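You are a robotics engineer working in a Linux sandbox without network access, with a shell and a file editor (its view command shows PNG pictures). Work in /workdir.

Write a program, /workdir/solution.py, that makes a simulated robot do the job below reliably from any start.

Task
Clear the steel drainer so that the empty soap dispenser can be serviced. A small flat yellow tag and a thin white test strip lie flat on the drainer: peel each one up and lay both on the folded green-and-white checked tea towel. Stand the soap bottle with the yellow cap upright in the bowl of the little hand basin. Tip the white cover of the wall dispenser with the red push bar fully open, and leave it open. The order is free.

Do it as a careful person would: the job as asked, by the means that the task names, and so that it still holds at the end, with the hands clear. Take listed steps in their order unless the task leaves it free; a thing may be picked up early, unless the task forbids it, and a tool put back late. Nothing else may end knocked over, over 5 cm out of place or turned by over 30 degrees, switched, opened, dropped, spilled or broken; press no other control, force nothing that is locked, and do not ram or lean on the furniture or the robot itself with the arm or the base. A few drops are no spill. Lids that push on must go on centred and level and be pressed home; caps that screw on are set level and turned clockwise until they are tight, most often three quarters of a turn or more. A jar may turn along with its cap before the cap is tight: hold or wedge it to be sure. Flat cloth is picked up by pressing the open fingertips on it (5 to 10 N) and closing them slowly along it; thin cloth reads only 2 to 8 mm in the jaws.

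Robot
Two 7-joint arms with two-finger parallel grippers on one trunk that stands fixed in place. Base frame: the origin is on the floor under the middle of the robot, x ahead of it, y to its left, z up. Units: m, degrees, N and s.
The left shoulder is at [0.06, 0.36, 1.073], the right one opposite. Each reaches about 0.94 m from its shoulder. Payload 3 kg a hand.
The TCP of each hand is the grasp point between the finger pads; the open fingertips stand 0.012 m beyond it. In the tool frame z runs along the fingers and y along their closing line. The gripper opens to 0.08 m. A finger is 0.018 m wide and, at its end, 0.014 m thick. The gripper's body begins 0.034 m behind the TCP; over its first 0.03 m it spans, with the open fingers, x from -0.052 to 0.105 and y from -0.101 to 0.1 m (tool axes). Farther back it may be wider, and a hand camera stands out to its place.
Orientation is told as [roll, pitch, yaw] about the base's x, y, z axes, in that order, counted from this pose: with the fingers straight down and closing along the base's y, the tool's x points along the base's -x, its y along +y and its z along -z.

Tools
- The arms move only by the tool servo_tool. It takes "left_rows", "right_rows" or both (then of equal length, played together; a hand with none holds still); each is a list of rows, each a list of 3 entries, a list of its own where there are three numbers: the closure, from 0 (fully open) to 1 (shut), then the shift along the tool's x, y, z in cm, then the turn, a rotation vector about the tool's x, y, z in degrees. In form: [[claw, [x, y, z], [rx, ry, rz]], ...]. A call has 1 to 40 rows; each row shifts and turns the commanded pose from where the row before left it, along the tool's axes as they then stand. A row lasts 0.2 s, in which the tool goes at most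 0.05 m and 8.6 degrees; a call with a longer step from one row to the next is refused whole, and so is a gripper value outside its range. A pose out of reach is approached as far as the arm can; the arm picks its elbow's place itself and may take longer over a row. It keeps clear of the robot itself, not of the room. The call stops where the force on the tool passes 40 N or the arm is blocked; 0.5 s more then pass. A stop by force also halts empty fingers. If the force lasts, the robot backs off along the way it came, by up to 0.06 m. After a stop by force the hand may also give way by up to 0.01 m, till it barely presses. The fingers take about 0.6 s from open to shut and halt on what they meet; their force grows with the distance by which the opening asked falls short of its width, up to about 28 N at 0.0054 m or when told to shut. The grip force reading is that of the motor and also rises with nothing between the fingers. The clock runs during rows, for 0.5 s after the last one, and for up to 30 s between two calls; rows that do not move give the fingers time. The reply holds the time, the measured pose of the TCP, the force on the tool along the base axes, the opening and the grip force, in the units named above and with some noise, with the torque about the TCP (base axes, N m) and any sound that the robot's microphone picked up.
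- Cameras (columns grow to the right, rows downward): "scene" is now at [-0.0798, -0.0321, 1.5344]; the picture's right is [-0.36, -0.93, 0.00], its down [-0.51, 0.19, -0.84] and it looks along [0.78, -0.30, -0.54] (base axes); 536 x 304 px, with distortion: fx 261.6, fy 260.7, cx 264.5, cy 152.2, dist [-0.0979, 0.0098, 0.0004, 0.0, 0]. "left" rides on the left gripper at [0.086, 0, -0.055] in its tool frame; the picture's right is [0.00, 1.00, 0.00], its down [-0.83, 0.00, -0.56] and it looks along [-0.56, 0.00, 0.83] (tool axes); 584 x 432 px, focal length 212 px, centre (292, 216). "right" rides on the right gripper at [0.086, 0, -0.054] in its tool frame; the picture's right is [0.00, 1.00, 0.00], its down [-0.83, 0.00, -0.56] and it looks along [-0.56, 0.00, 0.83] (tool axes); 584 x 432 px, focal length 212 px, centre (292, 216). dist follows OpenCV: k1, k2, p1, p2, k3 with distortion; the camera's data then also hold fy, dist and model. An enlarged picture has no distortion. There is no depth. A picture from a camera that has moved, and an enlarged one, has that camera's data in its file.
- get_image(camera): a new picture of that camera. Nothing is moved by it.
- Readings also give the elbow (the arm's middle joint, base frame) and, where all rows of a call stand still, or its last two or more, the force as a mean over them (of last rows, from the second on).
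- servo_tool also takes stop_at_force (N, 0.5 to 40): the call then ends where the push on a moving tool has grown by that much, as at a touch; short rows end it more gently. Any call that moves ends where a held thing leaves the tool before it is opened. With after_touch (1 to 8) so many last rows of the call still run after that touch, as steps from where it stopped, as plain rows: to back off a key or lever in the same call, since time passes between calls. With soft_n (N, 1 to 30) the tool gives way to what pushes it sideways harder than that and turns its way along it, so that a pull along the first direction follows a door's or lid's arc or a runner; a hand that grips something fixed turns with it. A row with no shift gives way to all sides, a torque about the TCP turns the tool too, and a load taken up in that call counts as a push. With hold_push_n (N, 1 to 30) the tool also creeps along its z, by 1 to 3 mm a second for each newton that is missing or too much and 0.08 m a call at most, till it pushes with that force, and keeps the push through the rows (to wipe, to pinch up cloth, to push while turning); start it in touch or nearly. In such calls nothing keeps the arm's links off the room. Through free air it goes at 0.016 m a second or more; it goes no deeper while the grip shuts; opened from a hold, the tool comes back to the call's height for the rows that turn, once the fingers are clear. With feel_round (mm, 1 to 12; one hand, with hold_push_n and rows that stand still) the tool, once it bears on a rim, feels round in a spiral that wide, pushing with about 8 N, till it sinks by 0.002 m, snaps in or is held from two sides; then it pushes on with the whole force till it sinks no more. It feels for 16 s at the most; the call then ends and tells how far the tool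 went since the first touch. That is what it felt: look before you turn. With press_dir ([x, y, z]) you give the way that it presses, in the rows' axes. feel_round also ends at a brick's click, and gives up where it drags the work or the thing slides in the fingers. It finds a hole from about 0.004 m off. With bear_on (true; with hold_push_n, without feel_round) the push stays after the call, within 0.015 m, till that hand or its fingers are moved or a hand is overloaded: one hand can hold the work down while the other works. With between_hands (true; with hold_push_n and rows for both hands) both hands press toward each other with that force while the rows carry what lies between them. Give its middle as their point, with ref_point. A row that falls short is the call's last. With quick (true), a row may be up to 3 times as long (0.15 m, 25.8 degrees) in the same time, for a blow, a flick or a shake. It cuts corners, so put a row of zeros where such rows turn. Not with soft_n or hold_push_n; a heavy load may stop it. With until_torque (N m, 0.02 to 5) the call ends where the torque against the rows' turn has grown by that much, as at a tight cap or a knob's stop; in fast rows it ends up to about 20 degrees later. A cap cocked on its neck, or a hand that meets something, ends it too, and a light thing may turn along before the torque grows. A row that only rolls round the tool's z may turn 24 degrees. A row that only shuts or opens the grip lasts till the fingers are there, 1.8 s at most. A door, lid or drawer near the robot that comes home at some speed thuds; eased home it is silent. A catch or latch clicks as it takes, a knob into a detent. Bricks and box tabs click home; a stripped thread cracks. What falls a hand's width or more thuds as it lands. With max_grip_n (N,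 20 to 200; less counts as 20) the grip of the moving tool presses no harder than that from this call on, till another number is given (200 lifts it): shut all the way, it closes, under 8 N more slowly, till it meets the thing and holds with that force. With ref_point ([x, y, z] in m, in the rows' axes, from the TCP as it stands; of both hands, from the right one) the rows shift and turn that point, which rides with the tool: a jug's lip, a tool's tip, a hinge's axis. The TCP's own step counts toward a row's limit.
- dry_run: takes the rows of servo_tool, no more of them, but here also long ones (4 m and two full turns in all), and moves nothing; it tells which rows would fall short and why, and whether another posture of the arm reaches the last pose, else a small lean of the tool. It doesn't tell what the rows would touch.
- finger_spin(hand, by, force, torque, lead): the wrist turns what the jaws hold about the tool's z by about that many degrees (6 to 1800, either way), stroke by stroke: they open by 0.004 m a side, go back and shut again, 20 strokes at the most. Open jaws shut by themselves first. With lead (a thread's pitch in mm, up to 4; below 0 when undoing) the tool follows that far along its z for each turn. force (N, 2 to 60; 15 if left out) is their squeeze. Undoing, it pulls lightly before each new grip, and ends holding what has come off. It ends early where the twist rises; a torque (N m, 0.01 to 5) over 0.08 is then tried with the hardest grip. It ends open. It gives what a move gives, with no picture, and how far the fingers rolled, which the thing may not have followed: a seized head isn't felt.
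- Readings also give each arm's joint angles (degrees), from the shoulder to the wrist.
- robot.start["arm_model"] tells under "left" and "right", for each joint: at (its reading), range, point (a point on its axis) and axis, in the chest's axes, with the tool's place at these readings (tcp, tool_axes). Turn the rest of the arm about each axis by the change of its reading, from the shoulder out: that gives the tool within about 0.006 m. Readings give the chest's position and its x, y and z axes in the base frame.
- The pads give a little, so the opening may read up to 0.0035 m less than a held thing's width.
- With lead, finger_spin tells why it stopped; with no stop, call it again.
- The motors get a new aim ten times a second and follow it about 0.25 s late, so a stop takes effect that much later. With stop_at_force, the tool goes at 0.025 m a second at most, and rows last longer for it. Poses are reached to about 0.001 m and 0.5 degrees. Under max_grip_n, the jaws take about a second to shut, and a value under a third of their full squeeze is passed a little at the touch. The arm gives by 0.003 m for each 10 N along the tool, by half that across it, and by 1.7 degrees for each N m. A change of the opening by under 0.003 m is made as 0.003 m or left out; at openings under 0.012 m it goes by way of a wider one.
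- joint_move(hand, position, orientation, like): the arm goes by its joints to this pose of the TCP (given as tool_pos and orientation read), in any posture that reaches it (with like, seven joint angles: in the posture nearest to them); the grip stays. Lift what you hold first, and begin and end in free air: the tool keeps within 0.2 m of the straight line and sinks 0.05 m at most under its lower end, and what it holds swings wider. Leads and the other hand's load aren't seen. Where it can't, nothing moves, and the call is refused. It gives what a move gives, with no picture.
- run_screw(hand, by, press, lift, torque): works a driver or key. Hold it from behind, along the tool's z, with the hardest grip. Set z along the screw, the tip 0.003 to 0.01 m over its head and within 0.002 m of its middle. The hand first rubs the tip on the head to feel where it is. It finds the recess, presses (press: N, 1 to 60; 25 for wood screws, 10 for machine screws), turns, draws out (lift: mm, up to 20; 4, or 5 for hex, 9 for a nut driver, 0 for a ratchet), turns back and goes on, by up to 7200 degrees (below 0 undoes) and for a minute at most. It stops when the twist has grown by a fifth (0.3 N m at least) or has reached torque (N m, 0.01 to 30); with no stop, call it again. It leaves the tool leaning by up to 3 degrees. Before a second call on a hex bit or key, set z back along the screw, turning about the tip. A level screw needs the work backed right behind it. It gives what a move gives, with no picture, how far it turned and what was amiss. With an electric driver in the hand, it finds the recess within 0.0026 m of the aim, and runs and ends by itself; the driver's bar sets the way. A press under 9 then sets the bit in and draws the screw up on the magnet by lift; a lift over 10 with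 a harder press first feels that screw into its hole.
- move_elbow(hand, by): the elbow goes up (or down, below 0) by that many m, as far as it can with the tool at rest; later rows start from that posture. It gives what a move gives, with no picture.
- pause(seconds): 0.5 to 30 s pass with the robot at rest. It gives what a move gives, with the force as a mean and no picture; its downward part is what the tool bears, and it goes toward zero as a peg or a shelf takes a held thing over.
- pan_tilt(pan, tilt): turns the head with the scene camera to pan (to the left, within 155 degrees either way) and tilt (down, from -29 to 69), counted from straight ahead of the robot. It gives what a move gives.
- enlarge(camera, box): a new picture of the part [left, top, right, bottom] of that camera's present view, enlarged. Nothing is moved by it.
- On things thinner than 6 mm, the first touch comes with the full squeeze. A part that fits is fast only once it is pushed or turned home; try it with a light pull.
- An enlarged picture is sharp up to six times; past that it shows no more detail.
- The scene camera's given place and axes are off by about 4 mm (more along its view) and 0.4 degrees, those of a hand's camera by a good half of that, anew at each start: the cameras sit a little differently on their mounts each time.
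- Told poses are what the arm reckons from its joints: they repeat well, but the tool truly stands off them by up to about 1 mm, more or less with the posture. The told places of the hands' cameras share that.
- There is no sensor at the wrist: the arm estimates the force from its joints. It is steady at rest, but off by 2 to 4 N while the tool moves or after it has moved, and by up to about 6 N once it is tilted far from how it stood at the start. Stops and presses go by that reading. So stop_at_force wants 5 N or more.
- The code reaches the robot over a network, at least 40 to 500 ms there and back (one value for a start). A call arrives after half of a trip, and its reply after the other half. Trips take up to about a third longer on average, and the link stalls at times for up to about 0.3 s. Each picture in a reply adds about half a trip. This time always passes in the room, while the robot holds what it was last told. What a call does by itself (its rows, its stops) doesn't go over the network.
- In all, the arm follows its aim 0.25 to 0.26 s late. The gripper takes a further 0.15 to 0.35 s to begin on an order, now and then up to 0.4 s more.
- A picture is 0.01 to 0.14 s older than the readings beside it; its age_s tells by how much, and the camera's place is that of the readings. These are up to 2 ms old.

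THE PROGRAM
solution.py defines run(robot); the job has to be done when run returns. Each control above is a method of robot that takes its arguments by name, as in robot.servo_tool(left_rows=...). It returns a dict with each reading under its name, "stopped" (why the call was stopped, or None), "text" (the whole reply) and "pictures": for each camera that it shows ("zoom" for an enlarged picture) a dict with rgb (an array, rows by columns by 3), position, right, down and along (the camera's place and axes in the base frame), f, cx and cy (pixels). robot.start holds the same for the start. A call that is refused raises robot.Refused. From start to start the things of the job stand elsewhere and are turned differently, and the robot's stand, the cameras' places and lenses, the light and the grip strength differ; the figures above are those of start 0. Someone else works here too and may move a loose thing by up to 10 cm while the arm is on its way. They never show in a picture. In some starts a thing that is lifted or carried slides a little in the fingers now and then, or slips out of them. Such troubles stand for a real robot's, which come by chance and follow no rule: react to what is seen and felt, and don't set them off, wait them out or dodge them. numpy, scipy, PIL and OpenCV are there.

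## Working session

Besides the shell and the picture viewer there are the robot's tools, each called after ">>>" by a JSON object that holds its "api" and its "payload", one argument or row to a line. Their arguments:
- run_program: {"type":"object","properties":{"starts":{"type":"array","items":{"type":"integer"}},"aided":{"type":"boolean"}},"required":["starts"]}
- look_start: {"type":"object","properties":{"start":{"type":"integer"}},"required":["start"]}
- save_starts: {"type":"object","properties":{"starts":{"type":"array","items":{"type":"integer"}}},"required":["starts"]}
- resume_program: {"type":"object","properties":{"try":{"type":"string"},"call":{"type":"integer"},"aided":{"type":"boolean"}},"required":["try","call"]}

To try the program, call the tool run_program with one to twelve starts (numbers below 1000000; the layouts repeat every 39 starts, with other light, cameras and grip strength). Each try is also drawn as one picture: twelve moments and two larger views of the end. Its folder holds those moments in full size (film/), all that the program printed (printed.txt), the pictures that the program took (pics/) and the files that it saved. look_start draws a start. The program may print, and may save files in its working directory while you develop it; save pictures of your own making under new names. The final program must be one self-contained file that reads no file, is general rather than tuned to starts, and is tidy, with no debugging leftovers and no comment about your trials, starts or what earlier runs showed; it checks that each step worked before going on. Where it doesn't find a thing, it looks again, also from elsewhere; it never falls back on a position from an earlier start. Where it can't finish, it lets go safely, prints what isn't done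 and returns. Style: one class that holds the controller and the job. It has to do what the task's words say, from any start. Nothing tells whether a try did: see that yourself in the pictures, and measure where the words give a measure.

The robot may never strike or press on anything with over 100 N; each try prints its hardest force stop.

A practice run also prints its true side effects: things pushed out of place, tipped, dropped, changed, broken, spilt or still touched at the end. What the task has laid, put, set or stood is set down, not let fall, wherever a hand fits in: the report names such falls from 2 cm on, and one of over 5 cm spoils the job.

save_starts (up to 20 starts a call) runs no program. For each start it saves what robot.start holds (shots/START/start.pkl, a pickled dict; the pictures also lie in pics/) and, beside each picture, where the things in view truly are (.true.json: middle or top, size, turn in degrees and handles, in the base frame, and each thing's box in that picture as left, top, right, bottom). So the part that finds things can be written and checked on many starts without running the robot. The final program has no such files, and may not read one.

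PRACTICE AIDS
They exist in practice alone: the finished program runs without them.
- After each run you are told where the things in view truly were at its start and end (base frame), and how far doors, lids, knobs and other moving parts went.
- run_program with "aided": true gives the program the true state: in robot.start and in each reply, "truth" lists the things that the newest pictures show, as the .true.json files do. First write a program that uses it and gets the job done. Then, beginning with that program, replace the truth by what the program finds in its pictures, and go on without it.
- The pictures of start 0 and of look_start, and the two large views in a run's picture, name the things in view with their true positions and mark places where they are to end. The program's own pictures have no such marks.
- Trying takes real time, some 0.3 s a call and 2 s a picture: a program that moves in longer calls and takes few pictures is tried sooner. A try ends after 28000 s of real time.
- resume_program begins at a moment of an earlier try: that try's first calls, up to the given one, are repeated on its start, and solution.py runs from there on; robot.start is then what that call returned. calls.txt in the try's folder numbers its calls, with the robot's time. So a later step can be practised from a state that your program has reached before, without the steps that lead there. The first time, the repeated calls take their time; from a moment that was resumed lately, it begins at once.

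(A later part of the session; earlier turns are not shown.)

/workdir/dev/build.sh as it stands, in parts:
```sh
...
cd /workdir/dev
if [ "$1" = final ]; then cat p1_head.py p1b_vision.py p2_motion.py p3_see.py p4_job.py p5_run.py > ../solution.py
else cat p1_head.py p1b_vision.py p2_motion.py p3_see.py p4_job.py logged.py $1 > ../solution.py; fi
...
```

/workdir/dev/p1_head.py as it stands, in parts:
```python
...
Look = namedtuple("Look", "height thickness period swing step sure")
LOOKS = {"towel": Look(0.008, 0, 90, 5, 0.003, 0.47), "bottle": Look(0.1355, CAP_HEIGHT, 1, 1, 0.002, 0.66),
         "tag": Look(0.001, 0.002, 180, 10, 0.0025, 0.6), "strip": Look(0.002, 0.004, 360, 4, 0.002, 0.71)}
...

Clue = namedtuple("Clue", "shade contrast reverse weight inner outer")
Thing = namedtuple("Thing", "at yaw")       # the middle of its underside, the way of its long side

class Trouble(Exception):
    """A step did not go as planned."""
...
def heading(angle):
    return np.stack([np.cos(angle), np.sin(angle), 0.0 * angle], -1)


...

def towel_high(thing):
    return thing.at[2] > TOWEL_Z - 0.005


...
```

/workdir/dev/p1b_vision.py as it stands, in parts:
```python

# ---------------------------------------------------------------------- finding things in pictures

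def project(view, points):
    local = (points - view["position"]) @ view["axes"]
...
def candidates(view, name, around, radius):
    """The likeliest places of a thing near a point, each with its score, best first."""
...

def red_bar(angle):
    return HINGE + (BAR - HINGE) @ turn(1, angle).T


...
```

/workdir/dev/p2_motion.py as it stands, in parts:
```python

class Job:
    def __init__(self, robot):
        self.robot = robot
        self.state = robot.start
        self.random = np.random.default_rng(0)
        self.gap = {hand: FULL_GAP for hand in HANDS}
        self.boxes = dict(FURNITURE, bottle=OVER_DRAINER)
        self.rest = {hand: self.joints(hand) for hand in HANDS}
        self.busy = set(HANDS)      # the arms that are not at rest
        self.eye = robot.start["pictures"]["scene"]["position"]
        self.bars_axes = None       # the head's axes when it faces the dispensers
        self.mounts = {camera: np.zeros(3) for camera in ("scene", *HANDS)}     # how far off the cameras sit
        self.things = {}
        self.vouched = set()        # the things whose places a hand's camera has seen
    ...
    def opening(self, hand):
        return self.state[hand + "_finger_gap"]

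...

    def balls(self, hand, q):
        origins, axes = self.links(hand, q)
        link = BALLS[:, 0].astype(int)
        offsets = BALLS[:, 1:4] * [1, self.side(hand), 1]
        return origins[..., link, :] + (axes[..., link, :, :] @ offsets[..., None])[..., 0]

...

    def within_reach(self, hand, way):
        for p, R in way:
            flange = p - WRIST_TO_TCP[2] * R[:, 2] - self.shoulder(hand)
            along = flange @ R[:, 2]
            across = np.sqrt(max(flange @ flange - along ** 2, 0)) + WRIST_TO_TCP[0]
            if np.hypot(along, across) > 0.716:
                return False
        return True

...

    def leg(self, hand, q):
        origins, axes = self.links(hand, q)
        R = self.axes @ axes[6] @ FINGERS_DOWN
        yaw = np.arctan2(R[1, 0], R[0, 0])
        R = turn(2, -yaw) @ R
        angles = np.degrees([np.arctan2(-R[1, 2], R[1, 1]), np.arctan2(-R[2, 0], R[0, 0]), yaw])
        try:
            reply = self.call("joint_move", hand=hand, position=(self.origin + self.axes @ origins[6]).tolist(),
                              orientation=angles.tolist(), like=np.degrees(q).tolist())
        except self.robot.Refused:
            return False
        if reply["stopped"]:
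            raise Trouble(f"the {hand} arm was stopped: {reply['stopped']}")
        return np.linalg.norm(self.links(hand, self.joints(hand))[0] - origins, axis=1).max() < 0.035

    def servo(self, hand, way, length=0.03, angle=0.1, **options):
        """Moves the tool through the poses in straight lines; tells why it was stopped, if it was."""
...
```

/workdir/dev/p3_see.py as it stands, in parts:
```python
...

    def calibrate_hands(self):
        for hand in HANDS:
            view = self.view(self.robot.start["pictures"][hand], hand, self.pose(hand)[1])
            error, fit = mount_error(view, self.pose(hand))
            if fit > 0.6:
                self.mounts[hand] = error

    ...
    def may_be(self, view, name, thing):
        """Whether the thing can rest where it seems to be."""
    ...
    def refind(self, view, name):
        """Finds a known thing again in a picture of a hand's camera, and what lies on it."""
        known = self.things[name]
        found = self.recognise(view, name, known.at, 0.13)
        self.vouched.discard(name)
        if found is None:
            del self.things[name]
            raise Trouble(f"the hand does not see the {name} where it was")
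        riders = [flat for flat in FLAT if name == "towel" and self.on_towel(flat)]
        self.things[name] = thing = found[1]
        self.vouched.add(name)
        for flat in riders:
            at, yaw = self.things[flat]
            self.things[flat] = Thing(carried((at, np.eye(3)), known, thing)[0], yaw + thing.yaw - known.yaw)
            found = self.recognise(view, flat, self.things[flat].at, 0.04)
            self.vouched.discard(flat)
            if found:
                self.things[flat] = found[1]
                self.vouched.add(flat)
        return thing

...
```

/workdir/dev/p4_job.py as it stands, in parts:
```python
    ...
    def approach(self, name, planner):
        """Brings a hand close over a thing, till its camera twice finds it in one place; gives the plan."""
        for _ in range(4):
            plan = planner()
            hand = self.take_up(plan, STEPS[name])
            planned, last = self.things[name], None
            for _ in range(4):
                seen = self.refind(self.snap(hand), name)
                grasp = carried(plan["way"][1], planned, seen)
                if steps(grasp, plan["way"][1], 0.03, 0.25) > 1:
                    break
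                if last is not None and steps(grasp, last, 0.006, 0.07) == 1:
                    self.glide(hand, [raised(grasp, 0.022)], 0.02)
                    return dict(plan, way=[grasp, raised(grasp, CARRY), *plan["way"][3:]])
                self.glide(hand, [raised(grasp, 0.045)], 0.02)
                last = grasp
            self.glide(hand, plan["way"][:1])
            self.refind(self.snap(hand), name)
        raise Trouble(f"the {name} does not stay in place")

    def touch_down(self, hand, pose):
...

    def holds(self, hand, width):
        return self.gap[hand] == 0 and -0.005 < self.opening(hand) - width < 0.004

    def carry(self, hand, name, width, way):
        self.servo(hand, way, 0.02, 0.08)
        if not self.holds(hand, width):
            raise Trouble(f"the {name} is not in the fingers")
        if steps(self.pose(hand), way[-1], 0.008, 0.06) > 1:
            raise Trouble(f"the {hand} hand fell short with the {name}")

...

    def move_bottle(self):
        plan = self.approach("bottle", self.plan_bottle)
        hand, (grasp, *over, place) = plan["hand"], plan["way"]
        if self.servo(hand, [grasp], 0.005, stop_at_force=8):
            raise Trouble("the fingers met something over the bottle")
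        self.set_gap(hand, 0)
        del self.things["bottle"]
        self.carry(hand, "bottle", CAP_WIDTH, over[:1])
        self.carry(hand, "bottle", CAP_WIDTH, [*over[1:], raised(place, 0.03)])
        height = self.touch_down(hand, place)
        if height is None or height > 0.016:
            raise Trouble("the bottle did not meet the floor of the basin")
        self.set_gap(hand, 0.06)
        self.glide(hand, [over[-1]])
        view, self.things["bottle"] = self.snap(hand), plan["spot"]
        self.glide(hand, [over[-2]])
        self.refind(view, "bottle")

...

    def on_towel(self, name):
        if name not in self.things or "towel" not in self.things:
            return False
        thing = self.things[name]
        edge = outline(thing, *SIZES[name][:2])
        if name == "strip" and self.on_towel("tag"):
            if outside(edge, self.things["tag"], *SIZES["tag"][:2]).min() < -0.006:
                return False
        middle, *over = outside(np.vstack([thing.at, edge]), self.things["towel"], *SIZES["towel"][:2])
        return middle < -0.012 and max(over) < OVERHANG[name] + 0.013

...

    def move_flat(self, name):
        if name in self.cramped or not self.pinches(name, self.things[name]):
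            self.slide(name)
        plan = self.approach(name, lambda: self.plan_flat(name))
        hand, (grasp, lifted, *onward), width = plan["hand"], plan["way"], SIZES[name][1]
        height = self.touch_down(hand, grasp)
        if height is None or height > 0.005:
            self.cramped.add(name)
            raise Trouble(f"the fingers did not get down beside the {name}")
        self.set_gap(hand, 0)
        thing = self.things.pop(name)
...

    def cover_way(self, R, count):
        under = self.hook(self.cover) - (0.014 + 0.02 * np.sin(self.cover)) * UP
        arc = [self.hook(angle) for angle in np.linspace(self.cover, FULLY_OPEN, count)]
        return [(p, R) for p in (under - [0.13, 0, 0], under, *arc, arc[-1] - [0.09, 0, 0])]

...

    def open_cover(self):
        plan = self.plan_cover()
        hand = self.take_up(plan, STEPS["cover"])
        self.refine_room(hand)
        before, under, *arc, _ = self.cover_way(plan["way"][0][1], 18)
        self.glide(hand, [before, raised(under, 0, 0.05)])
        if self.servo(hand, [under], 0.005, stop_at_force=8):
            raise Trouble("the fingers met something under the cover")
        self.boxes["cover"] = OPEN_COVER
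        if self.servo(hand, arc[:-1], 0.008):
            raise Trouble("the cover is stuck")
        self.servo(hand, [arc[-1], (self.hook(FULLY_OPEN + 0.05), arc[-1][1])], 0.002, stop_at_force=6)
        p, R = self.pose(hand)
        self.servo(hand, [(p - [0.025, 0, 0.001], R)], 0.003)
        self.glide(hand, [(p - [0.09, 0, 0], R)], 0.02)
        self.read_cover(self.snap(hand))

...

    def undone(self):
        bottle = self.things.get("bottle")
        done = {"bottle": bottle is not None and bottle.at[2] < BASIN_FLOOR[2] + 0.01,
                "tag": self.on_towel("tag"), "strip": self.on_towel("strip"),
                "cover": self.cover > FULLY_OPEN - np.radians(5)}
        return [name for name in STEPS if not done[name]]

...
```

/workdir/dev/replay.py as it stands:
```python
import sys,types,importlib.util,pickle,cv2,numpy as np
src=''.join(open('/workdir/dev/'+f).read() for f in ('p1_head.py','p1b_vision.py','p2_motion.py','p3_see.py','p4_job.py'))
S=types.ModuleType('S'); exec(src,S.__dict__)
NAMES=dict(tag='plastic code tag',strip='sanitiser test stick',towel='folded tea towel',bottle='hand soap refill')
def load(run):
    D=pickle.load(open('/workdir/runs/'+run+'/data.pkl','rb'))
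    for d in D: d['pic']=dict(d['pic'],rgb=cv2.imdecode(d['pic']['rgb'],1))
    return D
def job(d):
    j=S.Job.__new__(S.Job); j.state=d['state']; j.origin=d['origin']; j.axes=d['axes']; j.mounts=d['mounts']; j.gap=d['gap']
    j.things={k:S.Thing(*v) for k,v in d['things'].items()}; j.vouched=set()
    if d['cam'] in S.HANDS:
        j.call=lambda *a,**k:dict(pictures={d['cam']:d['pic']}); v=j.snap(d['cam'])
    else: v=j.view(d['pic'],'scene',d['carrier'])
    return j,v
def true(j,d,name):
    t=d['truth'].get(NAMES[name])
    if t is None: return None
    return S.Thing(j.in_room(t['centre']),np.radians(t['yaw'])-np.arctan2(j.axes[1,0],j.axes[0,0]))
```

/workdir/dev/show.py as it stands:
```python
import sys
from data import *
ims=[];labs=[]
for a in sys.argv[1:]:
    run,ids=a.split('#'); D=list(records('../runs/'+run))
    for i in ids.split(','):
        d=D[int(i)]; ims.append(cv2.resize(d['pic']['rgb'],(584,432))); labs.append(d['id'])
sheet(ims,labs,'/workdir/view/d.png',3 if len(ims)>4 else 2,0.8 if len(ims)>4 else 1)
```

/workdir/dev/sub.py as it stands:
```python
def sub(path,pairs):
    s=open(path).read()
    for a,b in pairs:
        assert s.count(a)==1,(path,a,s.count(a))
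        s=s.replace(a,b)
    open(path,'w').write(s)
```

>>> {"api": "run_program", "payload": {
  "starts": [33,34,35,36,37,38,122,131,137,138,146,149],
  "aided": true
}}

```text
start 33: the program ran to its end; ended at 261 s after 168 calls; force stops 0; side effects: none; picture: runs/031_start33/film.png
truly, at the start (base frame, m): plastic code tag middle [0.559, 0.017, 0.913], turned 69.0 degrees; folded tea towel middle [0.677, 0.204, 0.92], turned -64.0 degrees; sanitiser test stick middle [0.363, -0.069, 0.914], turned 66.0 degrees; hand soap refill middle [0.671, -0.347, 0.984], turned -90.0 degrees; hand basin top [0.411, -0.605, 0.78], turned -135.0 degrees; hand soap dispenser cover middle [0.545, -0.627, 1.306], turned to 0.0 degrees (shut 0.0, open 85.0)
truly, at the end (base frame, m): plastic code tag middle [0.701, 0.179, 0.93], turned 39.0 degrees; folded tea towel middle [0.677, 0.204, 0.92], turned -64.0 degrees; sanitiser test stick middle [0.659, 0.219, 0.931], turned 51.0 degrees; hand soap refill middle [0.391, -0.622, 0.852], turned -124.0 degrees; hand soap dispenser cover middle [0.518, -0.6, 1.448], turned to 85.0 degrees (shut 0.0, open 85.0); hand soap push bar middle [0.427, -0.509, 1.475], slid to -0.0 (shut 0.0, open 0.012)
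truly, parts that move: hand soap dispenser cover turns from 0 (shut) to 85 (open) degrees: 0 at the start, 0 to 85 on the way, 85 at the end; hand soap push bar slides from 0 (shut) to 12 (open) mm: -0 at the start, -0 to -0 on the way, -0 at the end; hand sanitiser dispenser cover turns from 0 (shut) to 85 (open) degrees: 0 at the start, 0 to 0 on the way, 0 at the end; hand sanitiser push bar slides from 0 (shut) to 12 (open) mm: -0 at the start, -0 to -0 on the way, -0 at the end; valve plunger slides from 0 (shut) to 5 (open) mm: -0 at the start, -0 to -0 on the way, -0 at the end
The job is done.
room err [5.2 5.5] yaw 0.56 -> [0.8 0.3]  -> [-0.5  1.3]  | ['false bottle 0.80 #5']

start 34: the program ran to its end; ended at 297 s after 206 calls; force stops 0; side effects: none; picture: runs/031_start34/film.png
truly, at the start (base frame, m): plastic code tag middle [0.355, 0.177, 0.913], turned 166.0 degrees; folded tea towel middle [0.673, 0.638, 0.92], turned -134.0 degrees; sanitiser test stick middle [0.345, 0.331, 0.914], turned 136.0 degrees; hand soap refill middle [0.495, 0.215, 0.984], turned 80.0 degrees; hand basin top [0.718, -0.137, 0.78], turned -90.0 degrees; hand soap dispenser cover middle [0.829, -0.058, 1.306], turned to 0.0 degrees (shut 0.0, open 85.0)
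truly, at the end (base frame, m): plastic code tag middle [0.661, 0.609, 0.93], turned 150.0 degrees; folded tea towel middle [0.673, 0.638, 0.92], turned -134.0 degrees; sanitiser test stick middle [0.682, 0.663, 0.931], turned 165.0 degrees; hand soap refill middle [0.717, -0.164, 0.852], turned 45.0 degrees; hand soap dispenser cover middle [0.79, -0.058, 1.448], turned to 85.0 degrees (shut 0.0, open 85.0); upper linen drawer middle [0.573, -0.74, 1.074], slid to 0.0 (shut 0.0, open 0.336); hand sanitiser dispenser cover middle [0.829, -0.236, 1.306], turned to 0.0 degrees (shut 0.0, open 85.0); hand sanitiser push bar middle [0.791, -0.236, 1.18], slid to -0.0 (shut 0.0, open 0.012)
truly, parts that move: hand soap dispenser cover turns from 0 (shut) to 85 (open) degrees: 0 at the start, 0 to 85 on the way, 85 at the end; hand soap push bar slides from 0 (shut) to 12 (open) mm: -0 at the start, -0 to -0 on the way, -0 at the end; hand sanitiser dispenser cover turns from 0 (shut) to 85 (open) degrees: 0 at the start, 0 to 0 on the way, 0 at the end; hand sanitiser push bar slides from 0 (shut) to 12 (open) mm: -0 at the start, -0 to -0 on the way, -0 at the end; upper linen drawer slides from 0 (shut) to 336 (open) mm: 0 at the start, 0 to 0 on the way, 0 at the end; sink tap spout turns from 0 (shut) to 88 (open) degrees: 0 at the start, 0 to 0 on the way, 0 at the end; sink tap lever turns from 0 (shut) to 30 (open) degrees: -0 at the start, -0 to -0 on the way, -0 at the end
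Trouble: the hand does not see the strip where it was.
The job is done.
room err [6.6 2.7] yaw 0.06 -> [ 0.9 -0.6]  -> [ 0.7 -1.1]  | []

start 35: the program ran to its end; ended at 274 s after 168 calls; force stops 0; side effects: none; picture: runs/031_start35/film.png
truly, at the start (base frame, m): plastic code tag middle [0.366, -0.064, 0.913], turned 4.0 degrees; folded tea towel middle [0.846, -0.214, 0.92], turned -57.0 degrees; sanitiser test stick middle [0.619, 0.109, 0.914], turned 37.0 degrees; hand soap refill middle [0.621, -0.123, 0.984], turned 33.0 degrees; hand basin top [0.482, -0.605, 0.78], turned -135.0 degrees; hand soap dispenser cover middle [0.616, -0.627, 1.306], turned to 0.0 degrees (shut 0.0, open 85.0)
truly, at the end (base frame, m): plastic code tag middle [0.799, -0.217, 0.93], turned -58.0 degrees; folded tea towel middle [0.846, -0.214, 0.92], turned -57.0 degrees; sanitiser test stick middle [0.866, -0.256, 0.931], turned 32.0 degrees; hand soap refill middle [0.462, -0.621, 0.852], turned -2.0 degrees; hand basin top [0.482, -0.605, 0.78], turned -135.0 degrees; hand soap dispenser cover middle [0.588, -0.6, 1.448], turned to 85.0 degrees (shut 0.0, open 85.0); hand soap push bar middle [0.498, -0.509, 1.474], slid to -0.0 (shut 0.0, open 0.012)
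truly, parts that move: hand soap dispenser cover turns from 0 (shut) to 85 (open) degrees: 0 at the start, 0 to 85 on the way, 85 at the end; hand soap push bar slides from 0 (shut) to 12 (open) mm: -0 at the start, -0 to -0 on the way, -0 at the end; hand sanitiser dispenser cover turns from 0 (shut) to 85 (open) degrees: 0 at the start, 0 to 0 on the way, 0 at the end; hand sanitiser push bar slides from 0 (shut) to 12 (open) mm: -0 at the start, -0 to -0 on the way, -0 at the end
The job is done.
room err [ 4.3 -4.5] yaw -0.09 -> [0.9 0.4]  -> [ 0.8 -0.5]  | []

start 36: the program ran to its end; ended at 266 s after 175 calls; force stops 0; side effects: none; picture: runs/031_start36/film.png
truly, at the start (base frame, m): plastic code tag middle [0.6, 0.313, 0.913], turned -21.0 degrees; folded tea towel middle [0.662, 0.48, 0.92], turned -50.0 degrees; sanitiser test stick middle [0.389, 0.479, 0.914], turned -77.0 degrees; hand soap refill middle [0.591, 0.216, 0.984], turned 123.0 degrees; hand basin top [0.768, -0.087, 0.78], turned -90.0 degrees; hand soap dispenser cover middle [0.879, -0.008, 1.306], turned to 0.0 degrees (shut 0.0, open 85.0)
truly, at the end (base frame, m): plastic code tag middle [0.644, 0.438, 0.93], turned -35.0 degrees; folded tea towel middle [0.662, 0.48, 0.92], turned -50.0 degrees; sanitiser test stick middle [0.669, 0.493, 0.931], turned -20.0 degrees; hand soap refill middle [0.764, -0.113, 0.852], turned 89.0 degrees; hand soap dispenser cover middle [0.84, -0.008, 1.448], turned to 85.0 degrees (shut 0.0, open 85.0); upper linen drawer middle [0.623, -0.69, 1.074], slid to 0.0 (shut 0.0, open 0.336)
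truly, parts that move: hand soap dispenser cover turns from 0 (shut) to 85 (open) degrees: 0 at the start, 0 to 85 on the way, 85 at the end; hand sanitiser dispenser cover turns from 0 (shut) to 85 (open) degrees: 0 at the start, 0 to 0 on the way, 0 at the end; upper linen drawer slides from 0 (shut) to 336 (open) mm: 0 at the start, 0 to 0 on the way, 0 at the end; hand soap push bar slides from 0 (shut) to 12 (open) mm: -0 at the start, -0 to -0 on the way, -0 at the end; hand sanitiser push bar slides from 0 (shut) to 12 (open) mm: -0 at the start, -0 to -0 on the way, -0 at the end; right door of the right wall cupboard slides from 0 (shut) to 380 (open) mm: 0 at the start, 0 to 0 on the way, 0 at the end
The job is done.
room err [ 7.4 -1.5] yaw -0.19 -> [-0.5 -1.1]  -> [-0.2 -0. ]  | []

start 37: the program ran to its end; ended at 246 s after 186 calls; force stops 0; side effects: none; picture: runs/031_start37/film.png
truly, at the start (base frame, m): plastic code tag middle [0.473, -0.227, 0.913], turned -43.0 degrees; folded tea towel middle [0.957, -0.172, 0.92], turned -64.0 degrees; sanitiser test stick middle [0.67, 0.047, 0.914], turned -145.0 degrees; hand soap refill middle [0.652, -0.225, 0.984], turned 108.0 degrees; hand basin top [0.482, -0.675, 0.78], turned -135.0 degrees; hand soap dispenser cover middle [0.616, -0.698, 1.306], turned to 0.0 degrees (shut 0.0, open 85.0)
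truly, at the end (base frame, m): plastic code tag middle [0.918, -0.15, 0.93], turned 24.0 degrees; folded tea towel middle [0.957, -0.172, 0.92], turned -64.0 degrees; sanitiser test stick middle [0.959, -0.195, 0.931], turned -158.0 degrees; hand soap refill middle [0.459, -0.691, 0.852], turned 68.0 degrees; hand soap dispenser cover middle [0.588, -0.67, 1.448], turned to 85.0 degrees (shut 0.0, open 85.0); hand soap push bar middle [0.498, -0.58, 1.475], slid to -0.0 (shut 0.0, open 0.012)
truly, parts that move: hand soap dispenser cover turns from 0 (shut) to 85 (open) degrees: 0 at the start, 0 to 85 on the way, 85 at the end; hand sanitiser dispenser cover turns from 0 (shut) to 85 (open) degrees: 0 at the start, 0 to 0 on the way, 0 at the end; hand soap push bar slides from 0 (shut) to 12 (open) mm: -0 at the start, -0 to -0 on the way, -0 at the end; hand sanitiser push bar slides from 0 (shut) to 12 (open) mm: -0 at the start, -0 to -0 on the way, -0 at the end; valve plunger slides from 0 (shut) to 5 (open) mm: -0 at the start, -0 to -0 on the way, -0 at the end; right door of the right wall cupboard slides from 0 (shut) to 380 (open) mm: 0 at the start, 0 to 0 on the way, 0 at the end
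The job is done.
room err [-13.   -3.1] yaw -0.12 -> [-1.  -0.7]  -> [-0.9  1.4]  | []

start 38: the program ran to its end; ended at 276 s after 180 calls; force stops 0; side effects: none; picture: runs/031_start38/film.png
truly, at the start (base frame, m): plastic code tag middle [0.51, -0.34, 0.913], turned -82.0 degrees; folded tea towel middle [0.831, -0.148, 0.92], turned 16.0 degrees; sanitiser test stick middle [0.345, -0.115, 0.914], turned -128.0 degrees; hand soap refill middle [0.401, -0.269, 0.984], turned 159.0 degrees; hand basin top [0.34, -0.746, 0.78], turned -135.0 degrees; hand soap dispenser cover middle [0.474, -0.768, 1.306], turned to 0.0 degrees (shut 0.0, open 85.0)
truly, at the end (base frame, m): plastic code tag middle [0.796, -0.164, 0.93], turned -74.0 degrees; folded tea towel middle [0.831, -0.148, 0.92], turned 16.0 degrees; sanitiser test stick middle [0.852, -0.151, 0.931], turned -44.0 degrees; hand soap refill middle [0.32, -0.76, 0.852], turned -166.0 degrees; hand soap dispenser cover middle [0.447, -0.741, 1.448], turned to 85.0 degrees (shut 0.0, open 85.0); hand soap push bar middle [0.356, -0.65, 1.474], slid to -0.0 (shut 0.0, open 0.012)
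truly, parts that move: hand soap dispenser cover turns from 0 (shut) to 85 (open) degrees: 0 at the start, 0 to 85 on the way, 85 at the end; hand soap push bar slides from 0 (shut) to 12 (open) mm: -0 at the start, -0 to -0 on the way, -0 at the end; hand sanitiser dispenser cover turns from 0 (shut) to 85 (open) degrees: 0 at the start, 0 to 0 on the way, 0 at the end; hand sanitiser push bar slides from 0 (shut) to 12 (open) mm: -0 at the start, -0 to -0 on the way, -0 at the end; valve plunger slides from 0 (shut) to 5 (open) mm: -0 at the start, -0 to -0 on the way, -0 at the end; right door of the right wall cupboard slides from 0 (shut) to 380 (open) mm: 0 at the start, 0 to 0 on the way, 0 at the end
The job is done.
room err [-2.9 -6.7] yaw -0.27 -> [0.9 0.9]  -> [-0.2 -1.4]  | ['false tag 0.75 #7']

start 122: the program ran to its end; ended at 244 s after 160 calls; force stops 0; side effects: none; picture: runs/031_start122/film.png
truly, at the start (base frame, m): plastic code tag middle [0.547, -0.231, 0.913], turned 87.0 degrees; folded tea towel middle [0.965, -0.247, 0.92], turned -9.0 degrees; sanitiser test stick middle [0.775, 0.004, 0.914], turned -134.0 degrees; hand soap refill middle [0.806, -0.489, 0.984], turned 44.0 degrees; hand soap dispenser cover middle [0.757, -0.768, 1.306], turned to 0.0 degrees (shut 0.0, open 85.0)
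truly, at the end (base frame, m): plastic code tag middle [0.94, -0.284, 0.93], turned 168.0 degrees; folded tea towel middle [0.965, -0.247, 0.92], turned -9.0 degrees; sanitiser test stick middle [0.972, -0.218, 0.931], turned -178.0 degrees; hand soap refill middle [0.603, -0.763, 0.852], turned 9.0 degrees; hand soap dispenser cover middle [0.73, -0.741, 1.448], turned to 85.0 degrees (shut 0.0, open 85.0)
truly, parts that move: hand soap dispenser cover turns from 0 (shut) to 85 (open) degrees: 0 at the start, 0 to 85 on the way, 85 at the end; hand soap push bar slides from 0 (shut) to 12 (open) mm: -0 at the start, -0 to -0 on the way, -0 at the end; hand sanitiser dispenser cover turns from 0 (shut) to 85 (open) degrees: 0 at the start, 0 to 0 on the way, 0 at the end; hand sanitiser push bar slides from 0 (shut) to 12 (open) mm: -0 at the start, -0 to -0 on the way, -0 at the end; valve plunger slides from 0 (shut) to 5 (open) mm: -0 at the start, -0 to -0 on the way, -0 at the end; right door of the right wall cupboard slides from 0 (shut) to 380 (open) mm: 0 at the start, 0 to 0 on the way, 0 at the end
The job is done.
room err [ 2.1 -5.2] yaw -0.55 -> [ 0.4 -1.9]  -> [ 0.3 -0.5]  | []

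start 131: the program ran to its end; ended at 286 s after 205 calls; force stops 0; side effects: none; picture: runs/031_start131/film.png
truly, at the start (base frame, m): plastic code tag middle [0.836, 0.014, 0.913], turned 142.0 degrees; folded tea towel middle [0.893, 0.269, 0.92], turned 60.0 degrees; sanitiser test stick middle [0.709, 0.021, 0.914], turned 98.0 degrees; hand soap refill middle [0.89, -0.156, 0.984], turned 149.0 degrees; hand basin top [0.623, -0.463, 0.78], turned -135.0 degrees; hand soap dispenser cover middle [0.757, -0.486, 1.306], turned to 0.0 degrees (shut 0.0, open 85.0)
truly, at the end (base frame, m): plastic code tag middle [0.867, 0.242, 0.93], turned 150.0 degrees; folded tea towel middle [0.893, 0.269, 0.92], turned 60.0 degrees; sanitiser test stick middle [0.915, 0.28, 0.931], turned 121.0 degrees; hand soap refill middle [0.605, -0.481, 0.852], turned 117.0 degrees; hand soap dispenser cover middle [0.73, -0.458, 1.448], turned to 85.0 degrees (shut 0.0, open 85.0); hand soap push bar middle [0.639, -0.367, 1.475], slid to -0.0 (shut 0.0, open 0.012)
truly, parts that move: hand soap dispenser cover turns from 0 (shut) to 85 (open) degrees: 0 at the start, 0 to 85 on the way, 85 at the end; hand soap push bar slides from 0 (shut) to 12 (open) mm: -0 at the start, -0 to -0 on the way, -0 at the end; hand sanitiser dispenser cover turns from 0 (shut) to 85 (open) degrees: 0 at the start, 0 to 0 on the way, 0 at the end; hand sanitiser push bar slides from 0 (shut) to 12 (open) mm: -0 at the start, -0 to -0 on the way, -0 at the end
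Trouble: the tag is not in the fingers.
The job is done.
room err [ 4.1 -2.8] yaw 0.01 -> [ 0.7 -0.7]  -> [ 1.3 -0.5]  | []

start 137: the program ran to its end; ended at 245 s after 174 calls; force stops 0; side effects: none; picture: runs/031_start137/film.png
truly, at the start (base frame, m): plastic code tag middle [0.379, 0.035, 0.913], turned -30.0 degrees; folded tea towel middle [0.775, 0.351, 0.92], turned 12.0 degrees; sanitiser test stick middle [0.369, 0.313, 0.914], turned -110.0 degrees; hand soap refill middle [0.586, 0.202, 0.984], turned 23.0 degrees; hand basin top [0.768, -0.287, 0.78], turned -90.0 degrees; hand soap dispenser cover middle [0.879, -0.208, 1.306], turned to 0.0 degrees (shut 0.0, open 85.0)
truly, at the end (base frame, m): plastic code tag middle [0.751, 0.321, 0.93], turned -63.0 degrees; folded tea towel middle [0.775, 0.351, 0.92], turned 12.0 degrees; sanitiser test stick middle [0.802, 0.355, 0.931], turned -49.0 degrees; hand soap refill middle [0.763, -0.315, 0.852], turned -12.0 degrees; hand soap dispenser cover middle [0.84, -0.208, 1.448], turned to 85.0 degrees (shut 0.0, open 85.0); hand soap push bar middle [0.712, -0.208, 1.475], slid to -0.0 (shut 0.0, open 0.012)
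truly, parts that move: hand soap dispenser cover turns from 0 (shut) to 85 (open) degrees: 0 at the start, 0 to 85 on the way, 85 at the end; right door of the right wall cupboard slides from 0 (shut) to 380 (open) mm: 0 at the start, 0 to 0 on the way, 0 at the end; hand soap push bar slides from 0 (shut) to 12 (open) mm: -0 at the start, -0 to -0 on the way, -0 at the end; hand sanitiser dispenser cover turns from 0 (shut) to 85 (open) degrees: 0 at the start, 0 to 0 on the way, 0 at the end; hand sanitiser push bar slides from 0 (shut) to 12 (open) mm: -0 at the start, -0 to -0 on the way, -0 at the end
The job is done.
room err [13.4 -4.7] yaw 0.11 -> [-1.1 -0.6]  -> [-0.9 -0. ]  | []

start 138: the program ran to its end; ended at 291 s after 195 calls; force stops 0; side effects: none; picture: runs/031_start138/film.png
truly, at the start (base frame, m): plastic code tag middle [0.324, 0.103, 0.913], turned 108.0 degrees; folded tea towel middle [0.493, 0.263, 0.92], turned -171.0 degrees; sanitiser test stick middle [0.422, -0.009, 0.914], turned 155.0 degrees; hand soap refill middle [0.754, -0.06, 0.984], turned -40.0 degrees; hand soap dispenser cover middle [0.879, -0.408, 1.306], turned to 0.0 degrees (shut 0.0, open 85.0)
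truly, at the end (base frame, m): plastic code tag middle [0.464, 0.25, 0.93], turned 113.0 degrees; folded tea towel middle [0.493, 0.263, 0.92], turned -171.0 degrees; sanitiser test stick middle [0.516, 0.273, 0.931], turned 128.0 degrees; hand soap refill middle [0.764, -0.514, 0.852], turned -78.0 degrees; hand soap dispenser cover middle [0.84, -0.408, 1.448], turned to 85.0 degrees (shut 0.0, open 85.0); hand soap push bar middle [0.712, -0.408, 1.475], slid to -0.0 (shut 0.0, open 0.012); hand sanitiser dispenser cover middle [0.879, -0.586, 1.306], turned to 0.0 degrees (shut 0.0, open 85.0); hand sanitiser push bar middle [0.841, -0.586, 1.18], slid to -0.0 (shut 0.0, open 0.012)
truly, parts that move: hand soap dispenser cover turns from 0 (shut) to 85 (open) degrees: 0 at the start, 0 to 85 on the way, 85 at the end; hand sanitiser dispenser cover turns from 0 (shut) to 85 (open) degrees: 0 at the start, 0 to 0 on the way, 0 at the end; hand soap push bar slides from 0 (shut) to 12 (open) mm: -0 at the start, -0 to -0 on the way, -0 at the end; hand sanitiser push bar slides from 0 (shut) to 12 (open) mm: -0 at the start, -0 to -0 on the way, -0 at the end; sink tap spout turns from 0 (shut) to 88 (open) degrees: 0 at the start, 0 to 0 on the way, 0 at the end; sink tap lever turns from 0 (shut) to 30 (open) degrees: -0 at the start, -0 to -0 on the way, -0 at the end
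Trouble: the tag is not in the fingers.
The job is done.
room err [ 4.6 -0.8] yaw -0.22 -> [-0.  -1.1]  -> [-0.9 -1. ]  | []

start 146: the program ran to its end; ended at 259 s after 177 calls; force stops 0; side effects: none; picture: runs/031_start146/film.png
truly, at the start (base frame, m): plastic code tag middle [0.394, 0.361, 0.913], turned -153.0 degrees; folded tea towel middle [0.626, 0.715, 0.92], turned 44.0 degrees; sanitiser test stick middle [0.365, 0.669, 0.914], turned 102.0 degrees; hand soap refill middle [0.604, 0.363, 0.984], turned 95.0 degrees; hand basin top [0.718, -0.037, 0.78], turned -90.0 degrees; hand soap dispenser cover middle [0.829, 0.042, 1.306], turned to 0.0 degrees (shut 0.0, open 85.0); hand sanitiser push bar middle [0.791, -0.136, 1.18], slid to -0.0 (shut 0.0, open 0.012); hand sanitiser dispenser cover middle [0.829, -0.136, 1.306], turned to 0.0 degrees (shut 0.0, open 85.0); upper linen drawer middle [0.573, -0.64, 1.074], slid to 0.0 (shut 0.0, open 0.336)
truly, at the end (base frame, m): plastic code tag middle [0.641, 0.677, 0.93], turned -152.0 degrees; folded tea towel middle [0.626, 0.715, 0.92], turned 44.0 degrees; sanitiser test stick middle [0.615, 0.729, 0.931], turned 11.0 degrees; hand soap refill middle [0.715, -0.062, 0.852], turned 59.0 degrees; hand soap dispenser cover middle [0.79, 0.042, 1.448], turned to 85.0 degrees (shut 0.0, open 85.0); upper linen drawer middle [0.573, -0.64, 1.074], slid to 0.0 (shut 0.0, open 0.336)
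truly, parts that move: hand soap dispenser cover turns from 0 (shut) to 85 (open) degrees: 0 at the start, 0 to 85 on the way, 85 at the end; hand sanitiser push bar slides from 0 (shut) to 12 (open) mm: -0 at the start, -0 to -0 on the way, -0 at the end; hand sanitiser dispenser cover turns from 0 (shut) to 85 (open) degrees: 0 at the start, 0 to 0 on the way, 0 at the end; upper linen drawer slides from 0 (shut) to 336 (open) mm: 0 at the start, 0 to 0 on the way, 0 at the end; hand soap push bar slides from 0 (shut) to 12 (open) mm: -0 at the start, -0 to -0 on the way, -0 at the end; right door of the right wall cupboard slides from 0 (shut) to 380 (open) mm: 0 at the start, 0 to 0 on the way, 0 at the end
The job is done.
room err [ 3.9 -2.7] yaw 0.09 -> [0.  0.1]  -> [0.3 0.9]  | ['leg off 4 cm clr 0.115']

start 149: the program ran to its end; ended at 293 s after 183 calls; force stops 0; side effects: none; picture: runs/031_start149/film.png
truly, at the start (base frame, m): plastic code tag middle [0.343, -0.098, 0.913], turned -28.0 degrees; folded tea towel middle [0.771, -0.226, 0.92], turned 25.0 degrees; sanitiser test stick middle [0.479, -0.051, 0.914], turned 173.0 degrees; hand soap refill middle [0.421, -0.334, 0.984], turned -114.0 degrees; hand basin top [0.34, -0.746, 0.78], turned -135.0 degrees; hand soap dispenser cover middle [0.474, -0.768, 1.306], turned to 0.0 degrees (shut 0.0, open 85.0)
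truly, at the end (base frame, m): plastic code tag middle [0.753, -0.265, 0.93], turned -51.0 degrees; folded tea towel middle [0.771, -0.226, 0.92], turned 25.0 degrees; sanitiser test stick middle [0.792, -0.225, 0.931], turned 143.0 degrees; hand soap refill middle [0.318, -0.761, 0.852], turned -75.0 degrees; hand soap dispenser cover middle [0.447, -0.741, 1.448], turned to 85.0 degrees (shut 0.0, open 85.0); hand soap push bar middle [0.356, -0.65, 1.475], slid to -0.0 (shut 0.0, open 0.012)
truly, parts that move: hand soap dispenser cover turns from 0 (shut) to 85 (open) degrees: 0 at the start, 0 to 85 on the way, 85 at the end; hand sanitiser dispenser cover turns from 0 (shut) to 85 (open) degrees: 0 at the start, 0 to 0 on the way, 0 at the end; hand sanitiser push bar slides from 0 (shut) to 12 (open) mm: -0 at the start, -0 to -0 on the way, -0 at the end; hand soap push bar slides from 0 (shut) to 12 (open) mm: -0 at the start, -0 to -0 on the way, -0 at the end
The job is done.
room err [-5.5  0.7] yaw 0.02 -> [-0.4  0.5]  -> [-0.4 -0.1]  | []
```

```bash
cd /workdir/dev; for s in 33 38; do grep -E "see|FLAG" ../runs/031_start$s/log.txt | head -9 | cut -c1-130; done; grep -B3 "TROUBLE" ../runs/031_start34/log.txt | cut -c1-150;  grep -A9 "TROUBLE" ../runs/031_start34/log.txt | grep -c . ; grep "see.*strip" ../runs/031_start34/log.txt | cut -c1-120; python show.py 031_start33#5 031_start38#7
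```

```text
    see #4 zoom towel 0.95 [-0.548  0.683  0.912] 71 err [1 5 1] 1 all [0.95, 0.75, 0.73]
    see #5 zoom bottle 0.80 [-0.604  0.376  0.912] -1 err [-439   87    0] 0 all [0.8, 0.75, 0.1]
FLAG false bottle 0.80 #5
    see #6 zoom bottle 0.95 [-0.163  0.289  0.912] -1 err [1 1 0] 0 all [0.95, 0.25, 0.22]
    see #7 zoom tag 0.99 [-0.5    0.47   0.912] 112 err [-1  0  0] -1 all [0.99, 0.23, 0.18]
    see #8 zoom strip 0.95 [-0.581  0.269  0.912] 111 err [-1 -2  0] 1 all [0.95, 0.46, 0.42]
    see #9 right bottle 0.98 [-0.163  0.289  0.912] -1 err [1 1 0] 0 all [0.98]
    see #10 right bottle 0.97 [-0.162  0.29   0.912] -1 err [3 2 0] 0 all [0.97]
    see #11 right bottle 0.94 [-0.17  -0.104  0.78 ] -36 err [2 0 0] 0 all [0.94]
    see #4 zoom towel 0.93 [-0.239  0.688  0.912] 60 err [3 3 1] -1 all [0.93, 0.75, 0.74]
    see #5 zoom bottle 0.97 [-0.468  0.3    0.912] 1 err [-3  2  0] 0 all [0.97, 0.31, 0.28]
    see #6 zoom tag 0.77 [-0.321  0.334  0.912] 86 err [18  8  0] -57 all [0.77, 0.32, 0.32]
    see #7 zoom tag 0.75 [-0.539  0.274  0.912] 22 err [-200  -52    0] 59 all [0.75, 0.19, 0.1]
FLAG false tag 0.75 #7
    see #8 zoom strip 0.85 [-0.62   0.368  0.912] 276 err [-6  0  0] -1 all [0.85, 0.44, 0.44]
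    see #9 zoom strip NONE all [0.65, 0.55, 0.55]
    see #10 zoom strip NONE all [0.59, 0.56, 0.54]
    see #11 zoom strip NONE all [0.61, 0.52, 0.51]
    see #23 left strip 0.99 [-0.542  0.39   0.912] 136 err [1 0 0] 0 all [0.99, 0.54, 0.53]
  t157.6 servo l [-0.5412  0.3905  0.9711] q [-96, 56, 114, 152, -48, 98, 12] F [ 0.6 -0.1  1.7] g 0.0257 0.0 clr 0.085
    see #24 left strip NONE all [0.7, 0.55, 0.53]
TROUBLE the hand does not see the strip where it was
10
    see #7 zoom strip 0.94 [-0.54   0.39   0.912] 138 err [3 0 0] 2 all [0.94, 0.46, 0.46]
    see #14 zoom strip 0.93 [-0.54   0.389  0.912] 137 err [ 3 -1  0] 1 all [0.93, 0.43, 0.34]
    see #22 zoom strip 0.94 [-0.54   0.388  0.912] 136 err [ 2 -2  0] 0 all [0.94, 0.41, 0.32]
    see #23 left strip 0.99 [-0.542  0.39   0.912] 136 err [1 0 0] 0 all [0.99, 0.54, 0.53]
    see #24 left strip NONE all [0.7, 0.55, 0.53]
TROUBLE the hand does not see the strip where it was
    see #29 zoom strip 0.94 [-0.5    0.419  0.912] 134 err [ 2 -1  0] 1 all [0.94, 0.38, 0.29]
    see #30 left strip 0.98 [-0.5    0.42   0.912] 133 err [2 0 0] -0 all [0.98, 0.5, 0.49]
    see #31 left strip 0.77 [-0.501  0.42   0.912] 134 err [1 0 0] 1 all [0.77, 0.54, 0.54]
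    see #33 left strip 0.99 [-0.204  0.721  0.929] 165 err [ 1 -1  0] -0 all [0.99, 0.64, 0.58]
    see #37 zoom strip 0.93 [-0.206  0.719  0.929] 166 err [-1 -3  0] 1 all [0.93, 0.73, 0.59]
    see #43 zoom strip 0.92 [-0.206  0.719  0.929] 166 err [-1 -4  0] 1 all [0.92, 0.73, 0.62]
```

View /workdir/view/d.png

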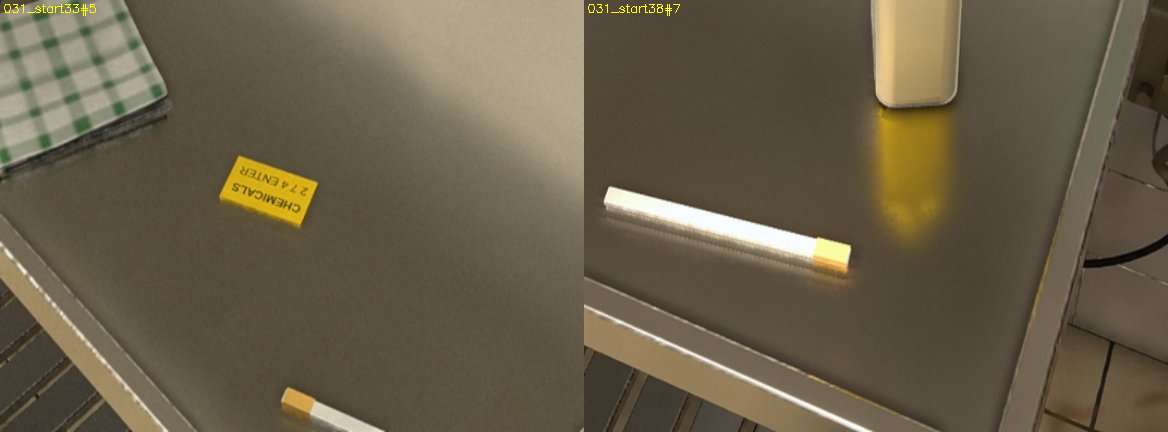

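```bash
cd /workdir/dev; cat > t3.py <<'E'
import sys,glob
from replay import *
res=[];tr=[]
for run in sorted(glob.glob('/workdir/runs/02[678]_*')+glob.glob('/workdir/runs/031_*')):
    run=run.split('/')[-1]; D=load(run)
    for i,d in enumerate(D):
        if d['kind'] not in('survey','bottle','search') or 'carrier' not in d or d['pic']['f']<400 and d['cam']=='zoom': continue
        if i>16: break
        j,v=job(d); b=true(j,d,'bottle')
        for name in ('tag','strip'):
            t=true(j,d,name)
            if t is None or NAMES[name] not in d['seen']: continue
            p=t.at+(0.069*S.heading(t.yaw) if name=='strip' else 0)
            sight=p-v['position']
            for level in (0.912,0.78):
                c=v['position']+sight*(level+0.1355-v['position'][2])/sight[2]; c[2]=level
                cs=[(s,th) for s,th in S.candidates(v,'bottle',c,0.02) if j.may_be(v,'bottle',th) and (b is None or np.linalg.norm((th.at-b.at)[:2])>0.02)]
                if cs: res.append((round(float(cs[0][0]),2),name,d['cam'][0],level,run,i))
for cam in 'z','lr':
    r=sorted([x for x in res if x[2] in cam],reverse=True); print(len(r),r[:6],sep='\n')
E
python t3.py; cat ../runs/0{26,27,28,31}_*/log.txt | awk '/ see #/ && $4=="bottle" && $5!="NONE"{k=($3=="zoom")?"z":"h"; print k,$5}' | sort | uniq -c | awk '{printf "%s%s:%s ",$2,$3,$1}'
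```

```text
266
[(0.79, 'tag', 'z', 0.912, '031_start33', 5), (0.79, 'tag', 'z', 0.912, '026_start13', 7), (0.78, 'tag', 'z', 0.912, '028_start11', 8), (0.77, 'tag', 'z', 0.912, '028_start11', 9), (0.77, 'tag', 'z', 0.912, '026_start15', 7), (0.76, 'tag', 'z', 0.912, '031_start33', 4)]
62
[(0.72, 'tag', 'l', 0.912, '027_start28', 8), (0.68, 'tag', 'r', 0.912, '026_start12', 9), (0.66, 'tag', 'l', 0.912, '027_start28', 9), (0.59, 'tag', 'r', 0.912, '026_start15', 9), (0.57, 'tag', 'r', 0.912, '028_start8', 8), (0.52, 'tag', 'l', 0.912, '027_start2', 13)]
h0.84:1 h0.87:1 h0.90:1 h0.93:1 h0.94:5 h0.95:7 h0.96:10 h0.97:16 h0.98:20 h0.99:49 h1.00:37 z0.76:1 z0.80:1 z0.91:1 z0.92:2 z0.93:4 z0.94:3 z0.95:19 z0.96:27 z0.97:57 z0.98:68 z0.99:75 z1.00:7 
```

```bash
cd /workdir/dev; python - <<'E'
from sub import sub
sub('p1_head.py',[('1, 1, 0.002, 0.66)','1, 1, 0.002, 0.81)'),
('''Clue = namedtuple("Clue", "shade contrast reverse weight inner outer")
''','''# a shade that is stronger, by about the contrast, at the inner points of a thing than at the outer ones;
# reverse tells how much the opposite contrast counts
Clue = namedtuple("Clue", "shade contrast reverse weight inner outer")
'''),
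('''def towel_high(thing):
''','''def towel_high(thing):
    """Whether a flat thing lies at the height of the towel's top."""
''')])
sub('p1b_vision.py',[('''
# ---------------------------------------------------------------------- finding''','''

# ---------------------------------------------------------------------- finding'''),
('''def red_bar(angle):
''','''def red_bar(angle):
    """The red bar's corners when the cover is so far open."""
''')])
sub('p2_motion.py',[('''
class Job:
''','''

class Job:
    """Sees, plans and moves; each step is checked, and tried again if it went wrong."""

'''),
('''    def balls(self, hand, q):
''','''    def balls(self, hand, q):
        """The middles of the balls that cover the arm."""
'''),
('''    def within_reach(self, hand, way):
''','''    def within_reach(self, hand, way):
        """A quick test that the arm is long enough for all poses of a way."""
'''),
('''    def leg(self, hand, q):
''','''    def leg(self, hand, q):
        """One joint move; tells whether the arm came to the posture."""
''')])
sub('p3_see.py',[('''    def calibrate_hands(self):
''','''    def calibrate_hands(self):
        """Measures how each hand's camera sits on its mount."""
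''')])
sub('p4_job.py',[('''        raise Trouble(f"the {name} does not stay in place")
''','''        del self.things[name]
        raise Trouble(f"the {name} does not stay in place")
'''),
('''    def holds(self, hand, width):
        return self.gap[hand] == 0 and -0.005 < self.opening(hand) - width < 0.004

    def carry(self, hand, name, width, way):
        self.servo(hand, way, 0.02, 0.08)
        if not self.holds(hand, width):
''','''    def carry(self, hand, name, width, way):
        """Moves a held thing along a way and checks that it is still between the fingers."""
        self.servo(hand, way, 0.02, 0.08)
        if not -0.005 < self.opening(hand) - width < 0.004:
'''),
('''    def move_bottle(self):
''','''    def move_bottle(self):
        """Takes the bottle by its cap, carries it round the spout and lowers it till it stands."""
'''),
('''    def on_towel(self, name):
''','''    def on_towel(self, name):
        """Whether a flat thing lies well on the towel, and the strip not across the tag."""
'''),
('''    def move_flat(self, name):
''','''    def move_flat(self, name):
        """Pinches a flat thing by its edges, with the fingertips on the steel, and lays it on the towel."""
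'''),
('''    def cover_way(self, R, count):
''','''    def cover_way(self, R, count):
        """In under the bar, up along its arc and out again."""
'''),
('''    def open_cover(self):
''','''    def open_cover(self):
        """Lifts the cover on the shut fingers, from under its bar, till it meets its stop."""
'''),
('''    def undone(self):
''','''    def undone(self):
        """The steps that the latest pictures do not show as done."""
''')])
E
./build.sh final; grep -n -B3 -A2 "^class Job\|^# -------.*finding\|^def run" ../solution.py | cut -c1-100; awk 'length>120' ../solution.py; grep -n -i -E "truth|debug|start [0-9]|open\(|pickle" ../solution.py; cp ../solution.py final_v1.txt
```

```text
1336 ../solution.py
218-                           for side in (-1, 1)], -2)
219-
220-
221:# ---------------------------------------------------------------------- finding things in pictu
222-
223-def project(view, points):
--
419-                         loss="cauchy", x_scale=0.01).x
420-
421-
422:class Job:
423-    """Sees, plans and moves; each step is checked, and tried again if it went wrong."""
424-
--
1332-            print("The job is done.")
1333-
1334-
1335:def run(robot):
1336-    Job(robot).run()
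```

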